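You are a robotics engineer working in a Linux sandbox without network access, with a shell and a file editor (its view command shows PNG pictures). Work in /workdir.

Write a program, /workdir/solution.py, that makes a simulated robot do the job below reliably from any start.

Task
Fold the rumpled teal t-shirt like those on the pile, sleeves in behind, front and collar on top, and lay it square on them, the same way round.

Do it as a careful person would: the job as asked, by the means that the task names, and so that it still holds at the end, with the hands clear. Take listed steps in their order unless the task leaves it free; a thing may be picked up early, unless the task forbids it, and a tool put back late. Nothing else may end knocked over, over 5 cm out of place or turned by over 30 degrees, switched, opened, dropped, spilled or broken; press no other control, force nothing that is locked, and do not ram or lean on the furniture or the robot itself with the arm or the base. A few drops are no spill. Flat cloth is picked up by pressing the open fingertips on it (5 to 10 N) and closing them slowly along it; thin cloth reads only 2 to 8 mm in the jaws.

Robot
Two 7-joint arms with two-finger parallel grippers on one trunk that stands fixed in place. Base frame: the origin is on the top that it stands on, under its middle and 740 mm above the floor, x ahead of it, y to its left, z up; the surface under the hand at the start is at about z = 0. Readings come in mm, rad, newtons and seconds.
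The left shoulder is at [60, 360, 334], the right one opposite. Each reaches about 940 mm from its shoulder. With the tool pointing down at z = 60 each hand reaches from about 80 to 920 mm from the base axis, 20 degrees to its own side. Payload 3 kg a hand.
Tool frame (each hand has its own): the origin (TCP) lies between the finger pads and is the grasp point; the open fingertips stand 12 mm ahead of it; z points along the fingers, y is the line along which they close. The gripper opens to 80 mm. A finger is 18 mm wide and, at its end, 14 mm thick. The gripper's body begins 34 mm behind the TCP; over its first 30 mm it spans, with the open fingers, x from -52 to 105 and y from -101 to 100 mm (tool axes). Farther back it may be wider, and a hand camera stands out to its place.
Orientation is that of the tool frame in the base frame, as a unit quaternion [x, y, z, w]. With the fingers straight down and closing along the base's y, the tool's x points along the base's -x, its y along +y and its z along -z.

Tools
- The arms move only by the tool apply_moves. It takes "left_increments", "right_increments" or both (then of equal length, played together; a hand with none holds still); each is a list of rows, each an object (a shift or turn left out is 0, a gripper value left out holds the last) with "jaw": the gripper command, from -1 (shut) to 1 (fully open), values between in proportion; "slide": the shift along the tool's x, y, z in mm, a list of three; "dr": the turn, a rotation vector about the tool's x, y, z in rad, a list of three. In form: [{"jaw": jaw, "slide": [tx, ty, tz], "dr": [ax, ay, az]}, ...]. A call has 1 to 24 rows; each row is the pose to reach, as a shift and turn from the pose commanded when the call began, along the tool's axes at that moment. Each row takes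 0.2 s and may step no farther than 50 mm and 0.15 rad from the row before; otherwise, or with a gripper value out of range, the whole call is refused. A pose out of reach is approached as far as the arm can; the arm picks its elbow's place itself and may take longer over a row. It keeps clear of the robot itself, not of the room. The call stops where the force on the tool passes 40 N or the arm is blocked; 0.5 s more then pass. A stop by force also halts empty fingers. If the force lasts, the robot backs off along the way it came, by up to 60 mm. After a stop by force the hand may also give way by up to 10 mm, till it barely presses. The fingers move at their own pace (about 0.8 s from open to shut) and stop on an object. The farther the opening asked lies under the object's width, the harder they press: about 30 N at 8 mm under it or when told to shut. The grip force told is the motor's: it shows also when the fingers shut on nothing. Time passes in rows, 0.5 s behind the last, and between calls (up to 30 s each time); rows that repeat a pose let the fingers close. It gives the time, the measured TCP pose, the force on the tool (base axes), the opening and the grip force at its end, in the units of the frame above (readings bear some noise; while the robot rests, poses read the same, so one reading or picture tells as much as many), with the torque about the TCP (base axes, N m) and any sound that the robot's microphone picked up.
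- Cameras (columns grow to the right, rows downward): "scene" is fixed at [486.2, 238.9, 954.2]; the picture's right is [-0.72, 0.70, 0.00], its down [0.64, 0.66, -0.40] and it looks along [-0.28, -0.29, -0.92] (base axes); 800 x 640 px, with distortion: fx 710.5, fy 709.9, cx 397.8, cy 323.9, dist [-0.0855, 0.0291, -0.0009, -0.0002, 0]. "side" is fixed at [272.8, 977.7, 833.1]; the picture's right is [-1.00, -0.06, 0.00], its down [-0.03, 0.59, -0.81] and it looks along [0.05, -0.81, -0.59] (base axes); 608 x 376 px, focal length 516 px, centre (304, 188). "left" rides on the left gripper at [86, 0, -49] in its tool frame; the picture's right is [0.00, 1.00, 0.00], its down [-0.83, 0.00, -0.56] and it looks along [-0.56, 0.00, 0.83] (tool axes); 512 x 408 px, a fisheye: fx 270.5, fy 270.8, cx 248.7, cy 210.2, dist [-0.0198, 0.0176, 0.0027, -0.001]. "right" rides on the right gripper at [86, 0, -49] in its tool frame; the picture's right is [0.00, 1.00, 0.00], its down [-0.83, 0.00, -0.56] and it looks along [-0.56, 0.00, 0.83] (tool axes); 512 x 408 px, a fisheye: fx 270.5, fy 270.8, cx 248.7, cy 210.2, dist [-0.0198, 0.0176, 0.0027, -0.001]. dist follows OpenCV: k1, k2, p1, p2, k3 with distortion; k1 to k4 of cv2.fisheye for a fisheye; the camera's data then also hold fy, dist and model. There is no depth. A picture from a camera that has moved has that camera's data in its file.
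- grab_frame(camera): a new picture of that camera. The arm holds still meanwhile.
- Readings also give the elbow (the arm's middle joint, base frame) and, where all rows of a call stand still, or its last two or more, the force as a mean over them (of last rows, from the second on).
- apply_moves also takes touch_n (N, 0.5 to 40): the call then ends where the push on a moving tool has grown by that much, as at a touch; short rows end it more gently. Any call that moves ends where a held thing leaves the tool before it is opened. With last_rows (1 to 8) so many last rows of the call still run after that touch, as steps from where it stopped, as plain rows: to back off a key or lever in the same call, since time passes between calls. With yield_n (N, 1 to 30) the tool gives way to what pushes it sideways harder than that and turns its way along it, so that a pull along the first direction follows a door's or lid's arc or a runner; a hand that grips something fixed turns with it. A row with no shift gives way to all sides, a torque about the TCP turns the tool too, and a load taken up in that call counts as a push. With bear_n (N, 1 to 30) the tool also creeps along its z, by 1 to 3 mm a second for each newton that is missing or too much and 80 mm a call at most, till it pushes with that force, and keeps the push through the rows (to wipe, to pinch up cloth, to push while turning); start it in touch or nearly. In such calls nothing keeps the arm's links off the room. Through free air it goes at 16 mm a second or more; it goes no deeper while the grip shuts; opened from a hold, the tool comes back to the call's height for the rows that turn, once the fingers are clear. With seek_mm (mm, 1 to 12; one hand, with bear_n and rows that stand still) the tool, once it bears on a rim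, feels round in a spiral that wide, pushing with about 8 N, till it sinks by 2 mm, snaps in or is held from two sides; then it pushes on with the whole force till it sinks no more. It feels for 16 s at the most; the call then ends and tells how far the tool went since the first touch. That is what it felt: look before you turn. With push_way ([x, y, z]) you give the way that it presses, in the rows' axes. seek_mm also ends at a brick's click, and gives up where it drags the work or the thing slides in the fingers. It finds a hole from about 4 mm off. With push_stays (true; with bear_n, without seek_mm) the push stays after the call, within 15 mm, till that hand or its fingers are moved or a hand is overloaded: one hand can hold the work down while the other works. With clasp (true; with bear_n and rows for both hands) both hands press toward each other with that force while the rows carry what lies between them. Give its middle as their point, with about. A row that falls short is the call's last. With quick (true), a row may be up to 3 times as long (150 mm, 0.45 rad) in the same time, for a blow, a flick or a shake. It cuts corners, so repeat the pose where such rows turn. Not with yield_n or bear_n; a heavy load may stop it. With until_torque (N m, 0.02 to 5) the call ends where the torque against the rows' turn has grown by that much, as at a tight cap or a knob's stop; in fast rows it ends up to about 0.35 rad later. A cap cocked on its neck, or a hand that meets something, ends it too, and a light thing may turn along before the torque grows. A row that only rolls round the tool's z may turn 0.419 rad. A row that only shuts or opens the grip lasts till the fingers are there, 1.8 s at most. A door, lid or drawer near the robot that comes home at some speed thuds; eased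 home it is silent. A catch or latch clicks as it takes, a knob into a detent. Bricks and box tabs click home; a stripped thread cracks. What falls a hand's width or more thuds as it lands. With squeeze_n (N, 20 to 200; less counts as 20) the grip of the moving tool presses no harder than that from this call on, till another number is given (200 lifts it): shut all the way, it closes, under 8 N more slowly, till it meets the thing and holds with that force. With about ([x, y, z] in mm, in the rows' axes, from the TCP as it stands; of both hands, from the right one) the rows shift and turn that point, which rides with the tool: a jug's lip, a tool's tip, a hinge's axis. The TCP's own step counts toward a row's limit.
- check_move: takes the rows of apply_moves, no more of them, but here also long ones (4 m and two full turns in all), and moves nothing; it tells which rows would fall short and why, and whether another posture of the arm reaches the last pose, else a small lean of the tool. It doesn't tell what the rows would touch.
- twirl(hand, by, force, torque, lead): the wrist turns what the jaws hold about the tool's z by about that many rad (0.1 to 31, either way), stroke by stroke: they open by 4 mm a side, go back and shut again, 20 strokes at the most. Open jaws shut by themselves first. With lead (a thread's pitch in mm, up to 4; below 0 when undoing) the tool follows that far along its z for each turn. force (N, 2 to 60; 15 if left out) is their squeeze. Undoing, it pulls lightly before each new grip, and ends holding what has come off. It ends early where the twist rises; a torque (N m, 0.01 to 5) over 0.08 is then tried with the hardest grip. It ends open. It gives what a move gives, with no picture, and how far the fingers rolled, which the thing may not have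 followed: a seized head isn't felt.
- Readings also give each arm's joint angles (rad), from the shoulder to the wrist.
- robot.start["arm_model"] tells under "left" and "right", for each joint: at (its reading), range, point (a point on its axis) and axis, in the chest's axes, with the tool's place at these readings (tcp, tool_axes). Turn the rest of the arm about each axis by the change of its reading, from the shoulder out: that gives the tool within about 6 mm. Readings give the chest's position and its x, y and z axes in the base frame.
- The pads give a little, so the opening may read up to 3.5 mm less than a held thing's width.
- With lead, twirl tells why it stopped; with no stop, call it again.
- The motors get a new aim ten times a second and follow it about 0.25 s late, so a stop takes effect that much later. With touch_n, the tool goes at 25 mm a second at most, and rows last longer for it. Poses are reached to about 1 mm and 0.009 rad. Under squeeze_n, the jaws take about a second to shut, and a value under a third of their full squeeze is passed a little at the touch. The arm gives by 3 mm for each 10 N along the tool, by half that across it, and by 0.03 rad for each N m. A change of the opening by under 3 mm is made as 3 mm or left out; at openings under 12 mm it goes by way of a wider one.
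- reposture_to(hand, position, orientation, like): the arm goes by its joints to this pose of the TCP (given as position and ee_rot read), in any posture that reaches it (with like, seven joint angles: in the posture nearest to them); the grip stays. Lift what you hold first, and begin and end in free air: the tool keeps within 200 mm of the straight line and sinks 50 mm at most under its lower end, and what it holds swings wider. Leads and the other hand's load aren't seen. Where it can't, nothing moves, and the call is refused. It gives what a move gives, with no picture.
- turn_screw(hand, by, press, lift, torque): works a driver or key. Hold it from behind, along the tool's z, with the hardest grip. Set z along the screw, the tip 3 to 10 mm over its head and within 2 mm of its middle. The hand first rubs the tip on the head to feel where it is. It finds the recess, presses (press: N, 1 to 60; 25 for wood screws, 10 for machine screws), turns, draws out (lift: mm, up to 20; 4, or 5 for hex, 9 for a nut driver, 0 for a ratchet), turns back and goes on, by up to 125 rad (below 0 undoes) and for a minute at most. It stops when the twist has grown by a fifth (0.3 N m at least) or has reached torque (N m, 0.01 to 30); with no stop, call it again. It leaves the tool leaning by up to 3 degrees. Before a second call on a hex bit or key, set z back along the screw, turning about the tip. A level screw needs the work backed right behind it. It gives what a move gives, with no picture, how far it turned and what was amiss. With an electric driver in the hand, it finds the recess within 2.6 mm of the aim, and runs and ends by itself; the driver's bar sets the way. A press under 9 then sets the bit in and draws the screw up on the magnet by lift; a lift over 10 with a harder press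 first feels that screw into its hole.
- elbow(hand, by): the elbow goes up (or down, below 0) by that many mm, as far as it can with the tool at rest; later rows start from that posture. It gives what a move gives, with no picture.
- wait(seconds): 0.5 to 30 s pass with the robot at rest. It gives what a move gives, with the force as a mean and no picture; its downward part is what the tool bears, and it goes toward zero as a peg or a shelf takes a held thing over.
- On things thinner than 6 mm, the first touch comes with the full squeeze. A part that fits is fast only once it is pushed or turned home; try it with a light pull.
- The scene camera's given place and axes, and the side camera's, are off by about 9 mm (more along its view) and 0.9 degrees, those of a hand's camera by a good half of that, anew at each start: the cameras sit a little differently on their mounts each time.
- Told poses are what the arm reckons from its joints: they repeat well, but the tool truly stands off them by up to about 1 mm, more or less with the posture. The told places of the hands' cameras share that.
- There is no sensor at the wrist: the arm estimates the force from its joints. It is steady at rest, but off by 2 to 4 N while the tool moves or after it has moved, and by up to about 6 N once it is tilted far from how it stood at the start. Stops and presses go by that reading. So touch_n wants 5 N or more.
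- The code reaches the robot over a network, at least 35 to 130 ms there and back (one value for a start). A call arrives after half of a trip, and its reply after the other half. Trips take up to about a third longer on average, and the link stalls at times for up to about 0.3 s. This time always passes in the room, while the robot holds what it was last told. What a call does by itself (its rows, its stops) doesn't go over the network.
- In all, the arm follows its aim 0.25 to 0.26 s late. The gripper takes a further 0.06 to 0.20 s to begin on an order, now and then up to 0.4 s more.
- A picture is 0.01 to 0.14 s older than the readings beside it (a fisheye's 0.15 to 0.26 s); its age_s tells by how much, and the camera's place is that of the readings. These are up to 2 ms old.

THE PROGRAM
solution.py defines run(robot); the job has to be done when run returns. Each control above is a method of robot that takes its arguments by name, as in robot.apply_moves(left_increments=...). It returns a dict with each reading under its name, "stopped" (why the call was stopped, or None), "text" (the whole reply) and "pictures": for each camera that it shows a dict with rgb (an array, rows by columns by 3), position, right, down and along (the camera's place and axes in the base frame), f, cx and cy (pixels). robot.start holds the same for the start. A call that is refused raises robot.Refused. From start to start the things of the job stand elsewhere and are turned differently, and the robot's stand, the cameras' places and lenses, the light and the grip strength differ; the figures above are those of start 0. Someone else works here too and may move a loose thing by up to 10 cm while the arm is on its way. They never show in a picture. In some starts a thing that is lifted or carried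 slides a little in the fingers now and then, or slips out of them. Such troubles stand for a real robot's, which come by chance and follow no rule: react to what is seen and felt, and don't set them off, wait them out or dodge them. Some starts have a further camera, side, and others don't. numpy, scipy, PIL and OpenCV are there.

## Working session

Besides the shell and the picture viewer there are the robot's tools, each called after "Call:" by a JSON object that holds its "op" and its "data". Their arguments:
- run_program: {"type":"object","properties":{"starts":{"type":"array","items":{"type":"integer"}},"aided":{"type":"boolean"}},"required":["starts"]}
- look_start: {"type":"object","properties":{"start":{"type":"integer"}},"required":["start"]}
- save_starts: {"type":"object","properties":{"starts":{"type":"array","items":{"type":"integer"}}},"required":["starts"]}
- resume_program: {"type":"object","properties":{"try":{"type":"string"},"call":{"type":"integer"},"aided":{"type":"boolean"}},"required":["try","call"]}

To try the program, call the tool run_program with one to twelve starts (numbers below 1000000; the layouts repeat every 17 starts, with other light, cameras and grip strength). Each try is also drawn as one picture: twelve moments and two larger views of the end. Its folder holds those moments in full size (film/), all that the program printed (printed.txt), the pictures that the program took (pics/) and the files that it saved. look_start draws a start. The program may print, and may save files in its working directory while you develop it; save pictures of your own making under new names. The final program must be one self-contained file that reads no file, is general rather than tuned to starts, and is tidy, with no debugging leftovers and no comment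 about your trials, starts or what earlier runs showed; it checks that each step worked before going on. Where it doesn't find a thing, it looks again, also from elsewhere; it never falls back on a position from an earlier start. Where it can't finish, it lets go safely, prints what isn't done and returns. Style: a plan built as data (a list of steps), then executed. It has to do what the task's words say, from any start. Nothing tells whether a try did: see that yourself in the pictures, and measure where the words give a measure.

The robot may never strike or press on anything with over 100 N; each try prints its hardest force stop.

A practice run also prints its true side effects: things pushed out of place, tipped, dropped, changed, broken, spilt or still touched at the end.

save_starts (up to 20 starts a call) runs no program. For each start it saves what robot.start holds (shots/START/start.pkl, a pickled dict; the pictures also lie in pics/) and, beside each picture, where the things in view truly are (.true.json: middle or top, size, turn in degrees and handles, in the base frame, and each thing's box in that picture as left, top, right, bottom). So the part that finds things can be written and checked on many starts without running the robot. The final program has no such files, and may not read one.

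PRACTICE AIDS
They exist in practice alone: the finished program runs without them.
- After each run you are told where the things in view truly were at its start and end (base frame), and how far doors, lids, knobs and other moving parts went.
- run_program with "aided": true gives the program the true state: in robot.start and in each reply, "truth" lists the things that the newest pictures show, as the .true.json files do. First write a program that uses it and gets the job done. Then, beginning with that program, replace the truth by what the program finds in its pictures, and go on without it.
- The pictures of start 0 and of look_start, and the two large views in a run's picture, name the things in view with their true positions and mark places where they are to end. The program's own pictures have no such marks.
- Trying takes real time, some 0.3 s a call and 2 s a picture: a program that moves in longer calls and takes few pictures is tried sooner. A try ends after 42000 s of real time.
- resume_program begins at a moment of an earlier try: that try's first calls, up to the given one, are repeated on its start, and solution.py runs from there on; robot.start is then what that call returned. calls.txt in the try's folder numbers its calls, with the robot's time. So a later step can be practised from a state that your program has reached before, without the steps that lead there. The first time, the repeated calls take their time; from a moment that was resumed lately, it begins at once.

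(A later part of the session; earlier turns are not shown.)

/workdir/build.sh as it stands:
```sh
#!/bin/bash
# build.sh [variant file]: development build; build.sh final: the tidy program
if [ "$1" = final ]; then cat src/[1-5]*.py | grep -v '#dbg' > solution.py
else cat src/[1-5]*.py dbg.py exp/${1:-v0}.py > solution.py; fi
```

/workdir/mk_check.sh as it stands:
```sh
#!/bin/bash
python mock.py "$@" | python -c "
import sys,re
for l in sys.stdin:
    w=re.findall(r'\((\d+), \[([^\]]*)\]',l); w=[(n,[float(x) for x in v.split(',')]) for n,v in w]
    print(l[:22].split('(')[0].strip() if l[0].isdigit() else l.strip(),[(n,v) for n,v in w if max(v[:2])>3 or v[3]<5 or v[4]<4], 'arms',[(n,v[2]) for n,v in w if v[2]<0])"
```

```bash
cd /workdir && cat src/5_steps.py
```

```text
# ---------------------------------------------------------------- the job

HALF = 89    # half the width of a folded shirt


def overhead(centre):
    """Poses from which the two hand cameras together see all about a place."""
    x, y = np.clip(centre, (340, -300), (480, 230))
    return abreast([(x, y + 190), (max(x, 400), y - 190)], 0, 310, spread=-10, opening=OPEN)


VIEWPOINTS = [
    {'left': Pose(at((340, 210), 340), pointing(0), OPEN),
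     'right': Pose(at((360, -230), 340), pointing(0), OPEN)},
    {'left': Pose(at((430, 330), 280), pointing(-45, (0, -5)), OPEN),
     'right': Pose(at((430, -200), 230), pointing(45, (0, 5)), OPEN)},
    overhead((420, -180)), overhead((380, 200)), overhead((360, -300)),
]


class Job:
    """What is known of the room and the cloth, as of the last look."""

    def __init__(self, robot):
        self.arms, self.cameras = Arms(robot), {hand: {} for hand in HANDS}
        self.far = self.right = None      # the table's edges
        self.pile = self.shirt = None
        self.frame = self.width = None    # how the shirt lies, as the last check found it
        self.on_pile, self.setbacks = False, 0

    def take_views(self):
        return [View(self.arms.picture(hand), hand, self.arms.opening(hand), **self.cameras[hand]) for hand in HANDS]

    def look(self, centre):
        """Finds the whole outline of the shirt, adding views from elsewhere while it is cut off or hidden."""
        views = []
        for elsewhere in ((0, 130), (0, -260), (0, 0)):
            self.arms.travel(overhead(centre))
            views += self.take_views()
            try:
                self.shirt = loose_shirt(views, self.pile)
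            except Trouble:
                centre = centre + elsewhere
                continue
            rim = outline(grown(self.shirt.mask, 6))[None]
            unseen = rim[~np.any([view.sees(rim, FLAT) for view in views], axis=0)]
            if len(unseen) < 25:
                return
            centre = (self.shirt.centre + unseen.mean(0)) / 2
        raise Trouble('the whole shirt is not to be seen')

    def look_at_pile(self):
        views = []
        for aside in (0, -110, 110):
            self.arms.travel(overhead(self.pile.frame.origin + (0, aside)))
            views += self.take_views()
            with suppress(Trouble):
                self.pile = Pile(views)
                return
        raise Trouble('the pile is not to be seen')

    def take_hold(self, poses, inward, wide=0, press=7):
        """Pinches the cloth, after a look from close by that it still lies where it was seen."""
        self.arms.travel(shifted(parted(poses, wide), up=130), shifted(poses, up=60))
        if self.shirt.has_moved(self.take_views(), self.pile):
            raise Trouble('the shirt has been moved')
        self.arms.pinch(poses, inward, press)


def survey(job):
    """Sees the table from several places, and with that sets the cameras right and finds pile and shirt."""
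    pictures = job.arms.robot.start['pictures']
    views = [] if job.setbacks else [View(pictures[hand], hand, OPEN) for hand in HANDS if hand in pictures]
    for count, poses in enumerate(VIEWPOINTS, 1):
        job.arms.go(poses, step=90, quick=True, rest=2)
        views += job.take_views()
        if count < 3:
            continue
        mounts = calibrate(views, table_edges(views)[0])
        job.far, job.right = table_edges(views)
        for hand in HANDS:
            wood = np.median([view.wood for view in views if view.hand == hand], axis=0)
            job.cameras[hand] = dict(mount=mounts[hand], wood=wood)
        with suppress(Trouble):
            job.pile = Pile(views)
            job.shirt = loose_shirt(views, job.pile)
            note('table', job.far, job.right, 'pile', job.pile.frame.origin, job.pile.frame.degrees, job.pile.length, job.pile.width)  #dbg
            return
    raise Trouble('the pile or the shirt is not to be seen')


def check_found(job):
    _, outward, span = find_hem(job.shirt)
    if job.shirt.area < 55000 or area(job.shirt.printed) > 1500 or not (200 < span < 295 and -60 < outward < 120):
        raise Trouble('the shirt does not lie on its front with its hem where both hands can take it')


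def spread_out(job):
    """Hangs the shirt by its hem and draws it out along the table, front up and collar toward the pile.

    Toward the end the left hand leans aside, to keep clear of the right arm.
    """
    places, outward, span = find_hem(job.shirt)
    places, arms = [places[hand] for hand in HANDS], job.arms
    poses = abreast(places, outward, TOUCH, spread=3, opening=36)
    job.take_hold(poses, -way(outward), wide=20)
    hem, x = between(poses).origin, min(job.far - 18, 570) - span / 2
    first = min(job.pile.shape.border[:, 1].min() - 3, 120)
    last = max(first - 445, job.right + 25, -440)
    note('hem', places, outward, span, 'lay', x, first, last)  #dbg
    arms.carry(pair(Frame(hem - 30 * way(outward), outward), size(places[0] - places[1]), 120, spread=6),
               pair(Frame((x, (hem[1] + first) / 2 - 45), max(outward, 45)), span, 450, spread=15),
               pair(Frame((x, first), 90), span, 440, spread=15), step=42)
    shot('hang')  #dbg
    xs = max(x - span / 2, 276 if last < -270 else 0), x + span / 2
    arms.lay(pair(Frame((x, (first + last) / 2), 90), span, 235, spread=15, back=(-10, 0)),
             abreast([(x, 0.2 * first + 0.8 * last) for x in xs], 90, 110, spread=(-6, 15), back=(-12, -6)),
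             abreast([(x, last) for x in xs], 90, 26, spread=(-12, 12), back=(-15, -10)), step=42)
    shot('laid')  #dbg
    arms.release(-90, sweep=25, up=100)
    job.look(np.array([x, last + 195]))


def check_spread(job):
    frame = job.frame = find_chest(job.shirt)
    length, width = job.shirt.end(frame, 1, 0, 80), job.shirt.squared(frame, 230, 380)[1]
    note('flat', frame.origin, frame.degrees, length, width, job.shirt.area)  #dbg
    if abs(wrapped(frame.degrees + 90)) > 25 or length < 375 or width < 240:
        raise Trouble('the shirt does not lie flat')


def strip_place(job):
    """The frame of the first fold's line, from the collar's end on, with the shirt on the table and off the pile."""
    x_hem, x_collar = min(job.far - 268, 345), max(job.far - 340, 205)
    across = np.linspace(-10, 240, 26)
    for y in np.arange(40, -220, -5):
        frame = Frame((x_collar, y), heading((x_hem - x_collar, -345)))
        frame = frame.moved(0, -45 * frame.u[0])
        gap = job.pile.gap(frame.point(np.interp(across, (-10, 50, 140, 240), (12, 0, 0, 25)), across)).min()
        if gap >= 75 or (gap >= 25 and frame.point(430, 0)[1] < job.right + 20):
            break
    return frame


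def turn_over(job):
    """Hangs the shirt by the fold line of its far side and lays it on its front, that side now folded in.

    The fingers open wide, so that they gather the back of the shirt along with its front.
    """
    frame, shirt, arms = job.frame, job.shirt, job.arms
    opening, line = 56, HALF + 3
    low = shirt.end(frame, 1, HALF, 30) - 50
    side = np.dot(shirt.side(frame, 1, 250, low), (1, low))
    places = frame.point(np.array([45, low]), np.array([line, side - (HEM_LENGTH / 2 - 3 - line)]))
    span = size(places[0] - places[1])
    grip = Frame(places.mean(0), heading(places[0] - places[1]) - 90)
    job.take_hold(pair(grip, span, TOUCH, spread=-4, opening=opening), -grip.u)
    strip, taut = strip_place(job), span + 6
    fold = strip.moved(45 + taut / 2, 0, 90)
    note('turn', places, 'side', side, 'strip', strip.origin, strip.degrees)  #dbg
    arms.carry(pair(grip.moved(-70), taut, 170, spread=-4), pair(grip.moved(-130), taut, 375, spread=-4),
               pair(fold.moved(360), taut, 370, spread=-4), step=38, rest=1)
    shot('up', HANDS)  #dbg
    arms.lay(pair(fold.moved(85), taut, 85, spread=-4),
             pair(fold.moved(opening / 2 - 4), taut, 24, spread=-6, back=(12, 0)), step=32)
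    arms.release(fold.degrees + 180, sweep=2, opening=50)
    job.look(strip.point(215, 150))


def check_turned(job):
    shirt, frame = job.shirt, Frame(job.shirt.centre, -82)
    offset, slope = shirt.side(frame, -1, -130, 190)
    frame = frame.moved(0, offset, np.degrees(np.arctan(slope)))
    frame = job.frame = frame.moved(shirt.end(frame, -1, 40))
    length, astray = shirt.end(frame, 1, 120, 60), -frame.coords(shirt.border)[1].min()
    width = np.nanmedian(shirt.reach(frame, 'v', 1, np.linspace(250, length - 30, 20)))
    note('turned', frame.origin, frame.degrees, 'length', length, 'width', width, 'out', astray, 'print', area(shirt.printed))  #dbg
    if area(shirt.printed) > 800 or length < 375 or not 140 < width < 305 or astray > 25:
        raise Trouble('the shirt does not lie flat on its front with one side folded in')


def fold_side(job):
    """Folds the far side in by its sleeve and its corner of the hem, drawing the shirt away from the robot."""
    frame, shirt = job.frame, job.shirt
    slack = np.array([34, 18])    # cloth that the fold takes up, at the sleeve and at the hem

    def on_table(us, vs):
        return np.minimum(vs, (job.far - 22 - frame.point(us, 0)[:, 0]) / frame.v[0])

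    us = np.arange(30, 200, CELL)
    reach = on_table(us, ndimage.minimum_filter1d(np.nan_to_num(shirt.reach(frame, 'v', 1, us)), 15))
    sleeve = np.argmax(reach - 0.1 * np.abs(us - 80))
    hem = frame.coords(shirt.border[np.argmax(shirt.border @ (frame.u + frame.v))])[0] - 21
    us = np.array([us[sleeve], hem])
    vs = on_table(us, np.array([reach[sleeve], np.nanmin(shirt.reach(frame, 'v', 1, [hem - 8, hem]))]) - 6)
    job.take_hold(abreast(frame.point(us, vs), frame.degrees + 90, TOUCH, spread=-4, opening=32), -frame.v)
    pull = np.clip(min(job.far - 208, 365) - frame.point(hem, 0)[0], 15, 70)
    frame = frame.moved(hem, HALF + pull, -np.clip(frame.degrees + 87, 0, 10)).moved(-hem, -HALF)
    radii = vs - 2 * HALF - slack / 2
    note('side', us, vs, radii, 'pull', pull, 'aim', frame.origin, frame.degrees)  #dbg
    arc = [abreast(frame.point(us, vs - radii * (1 - np.cos(np.pi * share))), frame.degrees + 90,
                   TOUCH + 6 + np.array([7, 2]) * share + 0.78 * np.maximum(radii, 0) * np.sin(np.pi * share),
                   spread=-4, back=8 * share) for share in (0, 0.2, 0.35, 0.5, 0.65, 0.8, 1)]
    job.arms.lay(*arc, step=30)
    job.arms.release(frame.degrees - 90, sweep=45)
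    job.look(frame.point(215, HALF))


def check_strip(job):
    shirt = job.shirt
    frame, job.width = shirt.squared(Frame(shirt.centre, 93), -180, 170)
    frame = job.frame = frame.moved(shirt.end(frame, -1, 0, 60))
    length, widest = shirt.end(frame, 1, 45, 10), np.ptp(frame.coords(shirt.border)[1])
    note('strip', frame.origin, frame.degrees, 'length', length, 'width', job.width, widest, 'print', area(shirt.printed))  #dbg
    if area(shirt.printed) > 800 or length < 375 or job.width < 140 or widest > 228:
        raise Trouble('the sides are not folded in evenly')


def fold_across(job):
    """Rolls the collar half over the hem half, low enough for the sleeves to stay between the two.

    The shirt is first slid along till the left arm reaches the hem, which is looked for again on the way.
    """
    frame, shirt, arms = job.frame, job.shirt, job.arms
    span, opening, inset, height = np.clip(job.width - 28, 148, 165), 50, 14, 85
    shoulders = np.array([shirt.end(frame, 1, side * span / 2) for side in (1, -1)])
    grip, skew = frame.moved(shoulders.mean() - inset), np.degrees(np.arctan((shoulders[0] - shoulders[1]) / span))
    poses = pair(grip.moved(turn=-skew), span, TOUCH + 2, spread=14, back=4, opening=opening)
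    job.take_hold(poses, -frame.u, wide=30)
    slides = np.arange(0, 220, 5)
    slide = slides[np.argmax(size(frame.point(slides + 20, span / 2) - SHOULDER['left'][:2]) < 735)]
    taut = span + 2
    note('across', span, shoulders, 'slide', slide)  #dbg
    arms.carry(pair(grip.moved(slide - 35, 0, -skew), taut, 110 if slide > 50 else height, spread=(15, 20)),
               pair(grip.moved(slide - 160), taut, height, spread=(15, 20)),
               pair(frame.moved(slide + 120, 0, skew), taut, height, spread=(15, 20)), step=30, rest=1)
    shot('rolled')  #dbg
    below = teal_map(job.take_views(), FLAT + 3) & (np.abs(frame.coords(GRID)[1]) < 130) & (job.pile.gap(GRID) > 0)
    hem = frame.moved(Shape(below).end(frame, -1, 0, 60))
    note('hem now', frame.coords(hem.origin)[0])  #dbg
    end = hem.moved(inset + opening / 2, 0, skew)
    arms.lay(pair(end.moved(35), taut, 70, spread=(15, 20)), pair(end, taut, 30, spread=14), step=25)
    shot('folded')  #dbg
    arms.release(frame.degrees + 180, sweep=55, up=70)
    job.look(hem.point(110, 0))


def check_packet(job):
    shirt = job.shirt
    frame, job.width = shirt.squared(Frame(shirt.centre, 93), -75, 85)
    frame = job.frame = frame.moved(shirt.end(frame, 1, 0, 60))
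    length = -frame.coords(shirt.border)[0].min()
    note('packet', frame.origin, frame.degrees, 'length', length, 'width', job.width, 'print', area(shirt.printed), 'area', shirt.area)  #dbg
    if not (170 < length < 280 and 140 < job.width < 240) or area(shirt.printed) < 800:
        raise Trouble('the shirt is not folded in half with its front on top')


def lift_packet(job, span):
    """Lifts the folded shirt by its open end, and tells how far its fold hangs below the hands.

    The hands lean back, so that the outer fingers reach down to the table and sweep up the lowest layers.
    """
    frame, opening, margin = job.frame, 66, 8
    edge = np.mean([job.shirt.end(frame, -1, side * span / 2) for side in (1, -1)])
    grip = frame.moved(edge - margin + opening / 2)
    poses = pair(grip.moved(-1), span - 2, TOUCH + 7, spread=14, back=6, opening=opening)
    job.take_hold(poses, frame.u, wide=30, press=9)
    note('stack', span, edge)  #dbg
    job.arms.carry(pair(grip.moved(35), span, 65, spread=17), rest=1)
    u, v = frame.coords(GRID)
    for view in job.take_views():
        corner = (np.abs(u - edge + 5) < 20) & (np.abs(SIDE[view.hand] * v - 70) < 25)
        note('left behind', area(view.colours(FLAT)[0] & corner))  #dbg
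        if area(view.colours(FLAT)[0] & corner) > 200:
            raise Trouble('the fingers have not caught all layers')
    halfway = Frame((450, job.pile.frame.origin[1] - 120), (grip.degrees + job.pile.frame.degrees) / 2)
    job.arms.carry(pair(grip.moved(70), span, 130, spread=17), pair(grip.moved(150), span, 300, spread=17),
                   pair(halfway, span, 310, spread=17))
    return 21 - (edge - margin + opening)


def seek_pile(job, span):
    """Holds the packet beyond the pile's fold, and finds the pile anew if it has been moved."""
    views = []
    for place in ((145, 0), (190, -110), (60, -220)):
        job.arms.carry(pair(job.pile.frame.moved(*place), span, 300, spread=14), rest=1)
        shot('carried', ())  #dbg
        views += job.take_views()
        with suppress(Trouble):
            job.pile = Pile(views) if job.pile.has_moved(views) else job.pile
            return
    raise Trouble('the pile is not to be seen')


def draped(hand, pose, along, floor):
    """The pose at which cloth is laid to its end. A hand that has to stay higher or tilt draws it less far."""
    for give in range(0, 44, 2):
        got = within_reach(hand, pose._replace(position=pose.position + at(give * along, 0)), floor)
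        off = got.position - pose.position + got.turn.apply([0, 0, 12]) - pose.turn.apply([0, 0, 12])
        if off[:2] @ along >= off[2] / 2:
            break
    return got


def stack(job):
    """Carries the packet over, sets its fold on the pile's and lays it down from there."""
    arms, span = job.arms, 148
    length = lift_packet(job, span)
    seek_pile(job, span)
    pile, arms.floor = job.pile.frame.moved(turn=-2.5), Pile.TOP + 24
    collar = pile.moved(job.pile.length / 2 - length)
    end = {hand: draped(hand, pose, pile.u, arms.floor) for hand, pose in pair(collar, span, 78, spread=14).items()}
    arms.lay(pair(pile.moved(145), span, 300, spread=14),
             pair(pile.moved(120), span, Pile.TOP + length, spread=14),
             pair(pile.moved(40), span, Pile.TOP + 0.8 * length, spread=14),
             pair(collar.moved(40), span, 118, spread=14), end, step=25)
    job.on_pile = True
    shot('placed')  #dbg
    arms.release(pile.degrees + 180, sweep=12, up=70, opening=44)
    arms.floor = 0
    arms.travel(pair(pile.moved(60), 200, 220, spread=10),
                pair(pile.moved(max(10, 385 - pile.origin[0])), 240, 320, opening=OPEN))


def lies_square(views, pile):
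    """Whether the views show a print above the pile's own, in line with it, and no cloth hanging out."""
    with suppress(Trouble):
        mask = teal_map(views, Pile.TOP + 10) & (pile.gap(GRID) < 80)
        mask = (pieces(mask, 20000) or [mask])[0]
        height = print_height(views, mask, range(Pile.TOP - 6, Pile.TOP + 50, 6))
        top = Shape(mask, views, height)
        chest = find_chest(top, pile.frame.degrees)
        along, aside = pile.frame.coords(chest.point(CANDLE, 0))
        overhang, turn = pile.gap(top.border).max(), wrapped(chest.degrees - pile.frame.degrees)
        note('laid on pile: height', height, 'candle', along, aside, 'turn', turn, 'overhang', overhang)  #dbg
        return height >= Pile.TOP + 6 and -10 < along < 60 and abs(aside) < 30 and abs(turn) < 20 and overhang < 35
    return False


def check_stack(job):
    if not lies_square(job.take_views(), job.pile):
        job.arms.travel(overhead(job.pile.frame.origin))
        if not lies_square(job.take_views(), job.pile):
            raise Trouble('the shirt does not lie neat and square on the pile')
    verdict()  #dbg


# ---------------------------------------------------------------- the plan

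Step = namedtuple('Step', 'name do check')
PLAN = [
    Step('find the shirt and the pile', survey, check_found),
    Step('spread the shirt out, front up', spread_out, check_spread),
    Step('turn it over with one side folded in', turn_over, check_turned),
    Step('fold the other side in', fold_side, check_strip),
    Step('fold the collar half over the hem half', fold_across, check_packet),
    Step('lay it square on the pile', stack, check_stack),
]
MOST_SETBACKS = 6


def take_stock(job, failed):
    """Looks again after a step has failed, and tells how many steps of the plan hold good."""
    if job.shirt is None:
        return 0
    job.look_at_pile()
    job.look(job.shirt.centre)
    job.arms.untwist()
    for done in range(min(failed + 1, len(PLAN) - 1), 0, -1):
        with suppress(Trouble):
            PLAN[done - 1].check(job)
            return done
    raise Trouble('the shirt lies in a way from which no step can go on')


def attempt(job, done):
    """Does and checks the next step, and tells how many steps of the plan hold good after it."""
    step = PLAN[done]
    try:
        step.do(job)
        shot('END ' + step.do.__name__, ('scene', 'side'))  #dbg
        step.check(job)
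        return done + 1
    except Trouble as trouble:
        shot('TROUBLE ' + str(trouble), ('scene', 'side', 'left', 'right'))  #dbg
        job.setbacks += 1
        if job.on_pile or job.setbacks > MOST_SETBACKS:
            raise
        print(f'Setback in "{step.name}": {trouble}.')
    job.arms.put_back()
    return take_stock(job, done)


def run(robot):
    job, done = Job(robot), 0
    done = begin(job)  #dbg
    try:
        while done < len(PLAN):
            done = attempt(job, done)
        print('The shirt lies folded on the pile.')
    except (Trouble, ValueError, IndexError) as trouble:
        job.arms.put_back()
        print(f'Not done ({trouble}):', '; '.join(step.name for step in PLAN[done:]) + '.')
```

```bash
cd /workdir && cat mock.py dbg.py; ls exp
```

```text
"""Offline stand-in: kinematics of fake.py plus rendered hand-camera pictures of a scripted cloth."""
import sys,cv2,numpy as np,os,io,contextlib
from fake import *
from scipy import ndimage
EDGE={0:610,1:610,2:560,3:610,4:610,5:610,6:560,7:560,8:610,9:560,10:610,11:560,12:560,13:610,14:560,15:610,16:610}
RIGHT={0:-520,1:-520,2:-620,3:-420,4:-520,5:-520,6:-470,7:-420,8:-520,9:-470,10:-520,11:-470,12:-470,13:-620,14:-470,15:-470,16:-520}
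way=lambda d:np.array([np.cos(np.radians(d)),np.sin(np.radians(d))]); lf=lambda v:np.array([-v[1],v[0]]); un=lambda v:v/np.linalg.norm(v)
RUMP=np.array([(494,-257),(505,-25),(470,-22),(449,8),(436,-6),(330,20),(215,-40),(180,-150),(230,-270),(330,-300)],float)
RUMP[0]=(494,-257);RUMP[1]=(505,-25)
HALFP=[(0,45),(25,152),(62,238),(155,203),(162,150),(428,150)]
class Mock(Fake):
    def __init__(s,k):
        Fake.__init__(s,k); T={t['name']:t for t in s.start['truth']}; s.k=k; t=T['folded teal t-shirt']; s.pile=(np.array(t['centre'][:2]),way(t['yaw']-90))
        c=np.array(T['teal t-shirt']['own_corners'])[:,:2]; a=np.arctan2(*(c[0]-c[1])[::-1])-np.arctan2(264,-41); R=np.array([[np.cos(a),-np.sin(a)],[np.sin(a),np.cos(a)]])
        s.poly=c[1]+(RUMP-[494,-257])@R.T; s.chest=None; s.stage=0; s.held=False; s.cam={h:s.start['pictures'][h] for h in ('left','right')}
        rng=np.random.default_rng(k); s.noise=ndimage.gaussian_filter(rng.normal(size=(1400,1600)),(2,6))*0.7
        s.start['pictures']={h:s.render(h) for h in s.cam}; s.hook=Mock.after
    def after(s):
        shut=s.st['left_opening']<5; pl,pr=(np.array(s.st[h+'_position'][:2]) for h in ('left','right')); m=(pl+pr)/2; f=-lf(un(pl-pr))
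        if shut and not s.held: s.grab=m
        if shut and s.stage==3:
            o,u=s.fr; s.far=max(getattr(s,'far',-1e9),(m-s.grab)@f+35); s.hem=o+u*428+f*max(s.far,0); s.poly=s.P(s.hem,f,[(0,-89),(0,89),(250,89),(250,-89)])
        if s.held and not shut:
            s.stage+=1
            if s.stage==1: s.fr=(m+f*400,-f); s.poly=s.P(*s.fr,HALFP+[(u,-v) for u,v in HALFP[::-1]]); s.chest=s.fr
            if s.stage==2: u=un(pr-pl); s.fr=(pl-u*45+f*(89-24),u); s.poly=s.P(*s.fr,HALFP+[(428,-89),(10,-89),(0,-45)]); s.chest=None
            if s.stage==3: F=g['JOB'].frame; F=F.moved(410,89+np.clip(min(EDGE[s.k]-208,365)-F.point(410,0)[0],15,70),-np.clip(F.degrees+87,0,10)).moved(-410); s.fr=(F.origin,F.u); s.poly=s.P(*s.fr,[(0,45),(10,89),(428,89),(428,-89),(10,-89),(0,-45)])
            if s.stage==4: s.poly=s.P(s.hem,f,[(0,-89),(0,89),(220,89),(220,-89)]); s.chest=(s.hem,f)
            if s.stage==5: s.poly=None; s.chest=None; s.ptop=66
        s.held=shut
    def P(s,o,u,pts): pts=np.array(pts,float); return o+pts[:,:1]*u+pts[:,1:]*lf(u)
    def layer(s,poly,chest):
        im=np.zeros((1400,1600),np.uint8); px=lambda p:np.round((p+[200,800])[:,::-1]).astype(np.int32)
        if poly is not None: cv2.fillPoly(im,[px(poly)],1)
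        if chest:
            cv2.fillPoly(im,[px(s.P(*chest,[(108,-15),(108,15),(158,15),(158,-15)]))],2); cv2.fillPoly(im,[px(s.P(*chest,[(78,0),(100,7),(100,-7)]))],2)
            for v in range(-60,61,20): cv2.fillPoly(im,[px(s.P(*chest,[(175,v-5),(175,v+5),(197,v+5),(197,v-5)]))],2)
        return im
    def render(s,h):
        c=dict(s.cam[h]); p=np.array(s.st[h+'_position']); R=Rot.from_quat(s.st[h+'_ee_rot'])
        c['position']=p+R.apply([86,0,-49]); A=R.apply([[0,1,0],[-0.829,0,-0.559],[-0.559,0,0.829]]); c['right'],c['down'],c['along']=A
        x,y=np.meshgrid((np.arange(512)-c['cx'])/c['f'],(np.arange(408)-c['cy'])/c['fy']); r=np.hypot(x,y)+1e-9
        ts=np.linspace(0,1.5,200); th=np.interp(r,ts*(1+sum(k*ts**(2*i+2) for i,k in enumerate(c['dist']))),ts)
        d=np.stack([x/r*np.sin(th),y/r*np.sin(th),np.cos(th)],-1)@A; d[...,2]=np.minimum(d[...,2],-1e-3)
        def hit(z): return c['position'][:2]+d[...,:2]*((z-c['position'][2])/d[...,2:])
        def get(im,q,how=cv2.INTER_NEAREST): return cv2.remap(im,(q[...,1]+800).astype(np.float32),(q[...,0]+200).astype(np.float32),how)
        q=hit(0); rgb=np.array([170,135,90.])*(1+get(s.noise,q,cv2.INTER_LINEAR))[...,None]; rgb[(q[...,0]>EDGE[s.k])|(q[...,1]<RIGHT[s.k])]=(170,150,122)
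        o,u=s.pile
        for z,im in ((3,s.layer(s.poly,s.chest)),(getattr(s,'ptop',34),s.layer(s.P(o,u,[(-110,-89),(-110,89),(110,89),(110,-89)]),(o-u*110,u)))):
            g=get(im,hit(z)); rgb[g==1]=(60,115,110); rgb[g==2]=(220,205,170)
        c['rgb']=np.clip(rgb,0,255).astype(np.uint8); return c
    def grab_frame(s,camera): return dict(s.st,pictures={camera:s.render(camera)} if camera in s.cam else {})
if __name__=='__main__':
    src=open('solution.py').read(); os.makedirs('tmp/mock',exist_ok=True)
    for k in [int(a) for a in sys.argv[1:]] or range(17):
        m=Mock(k); g={}; os.chdir('tmp/mock'); exec(src,g); g['run'](m); os.chdir('../..')
        print(k,'t',round(m.st['t']),'stage',m.stage,*m.worst,sep=' ')


# ---------------------------------------------------------------- development only
import time, pickle
np.set_printoptions(precision=1, suppress=True, linewidth=250)
LOG = open('log.txt', 'w'); JOB = None; T0 = time.time(); TRUTH = {}


def note(*a):
    print(*[round(float(x), 3) if isinstance(x, (float, np.floating)) else x for x in a], file=LOG, flush=True)


def where(tag):
    r = JOB.arms.readings
    note(f"[{r['t']:.1f} r{time.time() - T0:.0f} c{CALLS[0]}] {tag}", *[f"| {h[0]} {np.round(r[h + '_position']).astype(int).tolist()} Fz{r[h + '_ft_force'][2]:.0f} o{r[h + '_opening']:.1f}" for h in HANDS],
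         '| q', *[np.round(r[h + '_joint angles'], 1).tolist() for h in HANDS])


def keep_truth(reply):
    T = reply.get('truth') or []
    for t in (T['things'] if isinstance(T, dict) else T): TRUTH[t['name']] = t


def shot(tag, cams=('side',)):
    for c in cams:
        try: JOB.arms.robot.grab_frame(camera=c)
        except Exception: pass
    where(tag); t = TRUTH.get('teal t-shirt')
    if t: note('   own', np.array(t['own_corners']).astype(int).tolist(), 'neck', np.array(t['neck']).astype(int).tolist(), 'top', t['top_z'])
    hook(tag)


CALLS = [0]


class Spy:
    def __init__(s, robot): s.r = robot; s.start = robot.start; s.Refused = robot.Refused

    def __getattr__(s, name):
        def call(**kw):
            o = getattr(s.r, name)(**kw); CALLS[0] += 1; keep_truth(o)
            if name != 'grab_frame':
                odd = [l for l in o['text'].split('\n') if not l.startswith(('t:', 'left_', 'right_', 'chest', 'left joints', 'right joints'))]
                if odd or o['stopped']: note('  NOTE', o['stopped'], ' / '.join(odd)[:300])
                if 'bear_n' in kw: JOB.arms.readings.update(o); where('pinched')
            else: note('  pic', CALLS[0], kw['camera']) if kw['camera'] in HANDS else None
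            return o
        return call


def begin(job):
    global JOB
    JOB = job; keep_truth(job.arms.robot.start); job.arms.robot = Spy(job.arms.robot)
    t = TRUTH.get('teal t-shirt'); k = None
    if t:
        C = [(337,-287),(334,-299),(315,-378),(341,-99),(336,-301),(357,-290),(316,-267),(296,-102),(337,-299),(300,-157),(316,-314),(294,-145),(309,-135),(341,-336),(297,-153),(386,-312),(370,-323)]
        k = int(np.argmin([np.hypot(t['centre'][0] - a, t['centre'][1] - b) for a, b in C]))
    var = VARIANTS(k); globals().update(var); note('layout', k, var)
    if job.arms.readings['t'] > 1:
        job.setbacks = 1; survey(job); job.look(job.shirt.centre); PLAN[RESUME - 1].check(job)
        return RESUME
    return 0


RESUME = 5


def verdict():
    t, p = TRUTH.get('teal t-shirt'), TRUTH.get('folded teal t-shirt')
    if not (t and p): return
    F = Frame(p['centre'][:2], p['yaw'] - 90); c = lambda q: np.round(np.array(F.coords(np.array(q)[..., :2])).T).astype(int).tolist()
    k = np.array(t['corners'])[:, :2]; e = k[1] - k[0]
    note('VERDICT centre', c(t['centre']), 'turn', round((heading(e) - F.degrees + 45) % 90 - 45, 1), 'box', np.round([size(e), size(k[2] - k[1])]), 'top', t['top_z'],
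         'neck', c(t['neck']), t['neck'][2], 'own', c(t['own_corners']), 'open', t['lies_open'])


HOOKS, COUNT = {}, {}


def hook(name):
    COUNT[name] = COUNT.get(name, 0) + 1
    what = HOOKS.get((name, COUNT[name]))
    if what is not None:
        note('HOOK', name, COUNT[name])
        what() if callable(what) else globals().update(what)
e1.py
e2.py
e3.py
e4.py
k1.py
s1.py
v0.py
v1.py
v2.py
v3.py
v4.py
v5.py
```

```bash
cd /workdir && python - <<'E'
s=open('mock.py').read()
s=s.replace("        if s.held and not shut:\n","        if shut and s.stage==4: s.poly=None; s.chest=None\n        if s.held and not shut:\n")
open('mock.py','w').write(s)
E
./build.sh v0; cat exp/v0.py; time ./mk_check.sh 2>&1 | tail -40; ./build.sh final; awk 'length>120{print FILENAME": "FNR": "length}' solution.py; python -m pyflakes solution.py; wc solution.py; ./build.sh v0
```

```text
def VARIANTS(k): return {}
The shirt lies folded on the pile. [] arms []
0 t 98 stage 5 [] arms [('27', -18.0), ('28', -34.0), ('29', -34.0), ('30', -20.0)]
The shirt lies folded on the pile. [] arms []
1 t 98 stage 5 [] arms [('27', -23.0), ('28', -47.0), ('29', -48.0), ('30', -32.0)]
The shirt lies folded on the pile. [] arms []
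2 t 101 stage 5 [] arms [('27', -7.0), ('28', -15.0), ('29', -14.0), ('30', -6.0), ('39', -10.0)]
The shirt lies folded on the pile. [] arms []
3 t 98 stage 5 [] arms [('27', -24.0), ('28', -47.0), ('29', -49.0), ('30', -33.0)]
The shirt lies folded on the pile. [] arms []
4 t 99 stage 5 [] arms [('27', -16.0), ('28', -31.0), ('29', -31.0), ('30', -17.0)]
The shirt lies folded on the pile. [] arms []
5 t 98 stage 5 [] arms [('27', -20.0), ('28', -39.0), ('29', -38.0), ('30', -24.0)]
The shirt lies folded on the pile. [] arms []
6 t 99 stage 5 [] arms [('27', -19.0), ('28', -34.0), ('29', -34.0), ('30', -21.0)]
The shirt lies folded on the pile. [] arms []
7 t 98 stage 5 [] arms [('27', -28.0), ('28', -49.0), ('29', -53.0), ('30', -38.0), ('31', -1.0), ('42', -8.0), ('43', -8.0)]
The shirt lies folded on the pile. [] arms []
8 t 99 stage 5 [] arms [('27', -18.0), ('28', -34.0), ('29', -34.0), ('30', -20.0)]
The shirt lies folded on the pile. [] arms []
9 t 99 stage 5 [] arms [('27', -19.0), ('28', -34.0), ('29', -34.0), ('30', -22.0)]
The shirt lies folded on the pile. [] arms []
10 t 99 stage 5 [] arms [('27', -12.0), ('28', -24.0), ('29', -23.0), ('30', -12.0), ('39', -5.0)]
The shirt lies folded on the pile. [] arms []
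11 t 98 stage 5 [] arms [('27', -22.0), ('28', -39.0), ('29', -40.0), ('30', -28.0)]
The shirt lies folded on the pile. [] arms []
12 t 99 stage 5 [] arms [('27', -20.0), ('28', -34.0), ('29', -35.0), ('30', -22.0)]
The shirt lies folded on the pile. [] arms []
13 t 99 stage 5 [] arms [('27', -14.0), ('28', -28.0), ('29', -27.0), ('30', -13.0), ('39', -2.0)]
The shirt lies folded on the pile. [] arms []
14 t 97 stage 5 [] arms [('27', -26.0), ('28', -46.0), ('29', -49.0), ('30', -35.0)]
The shirt lies folded on the pile. [] arms []
15 t 99 stage 5 [] arms [('27', -14.0), ('28', -28.0), ('29', -27.0), ('30', -13.0), ('39', -3.0)]
The shirt lies folded on the pile. [] arms []
16 t 98 stage 5 [] arms [('27', -22.0), ('28', -42.0), ('29', -43.0), ('30', -28.0)]
 1050  6192 50209 solution.py
real	3m4.901s
user	3m4.679s
sys	0m2.578s
python3.13: No module named pyflakes
```

```bash
cd /workdir && rm -rf tmp/src018 && cp -r src tmp/src018 && ./build.sh v0
```

```text
(no output)
```

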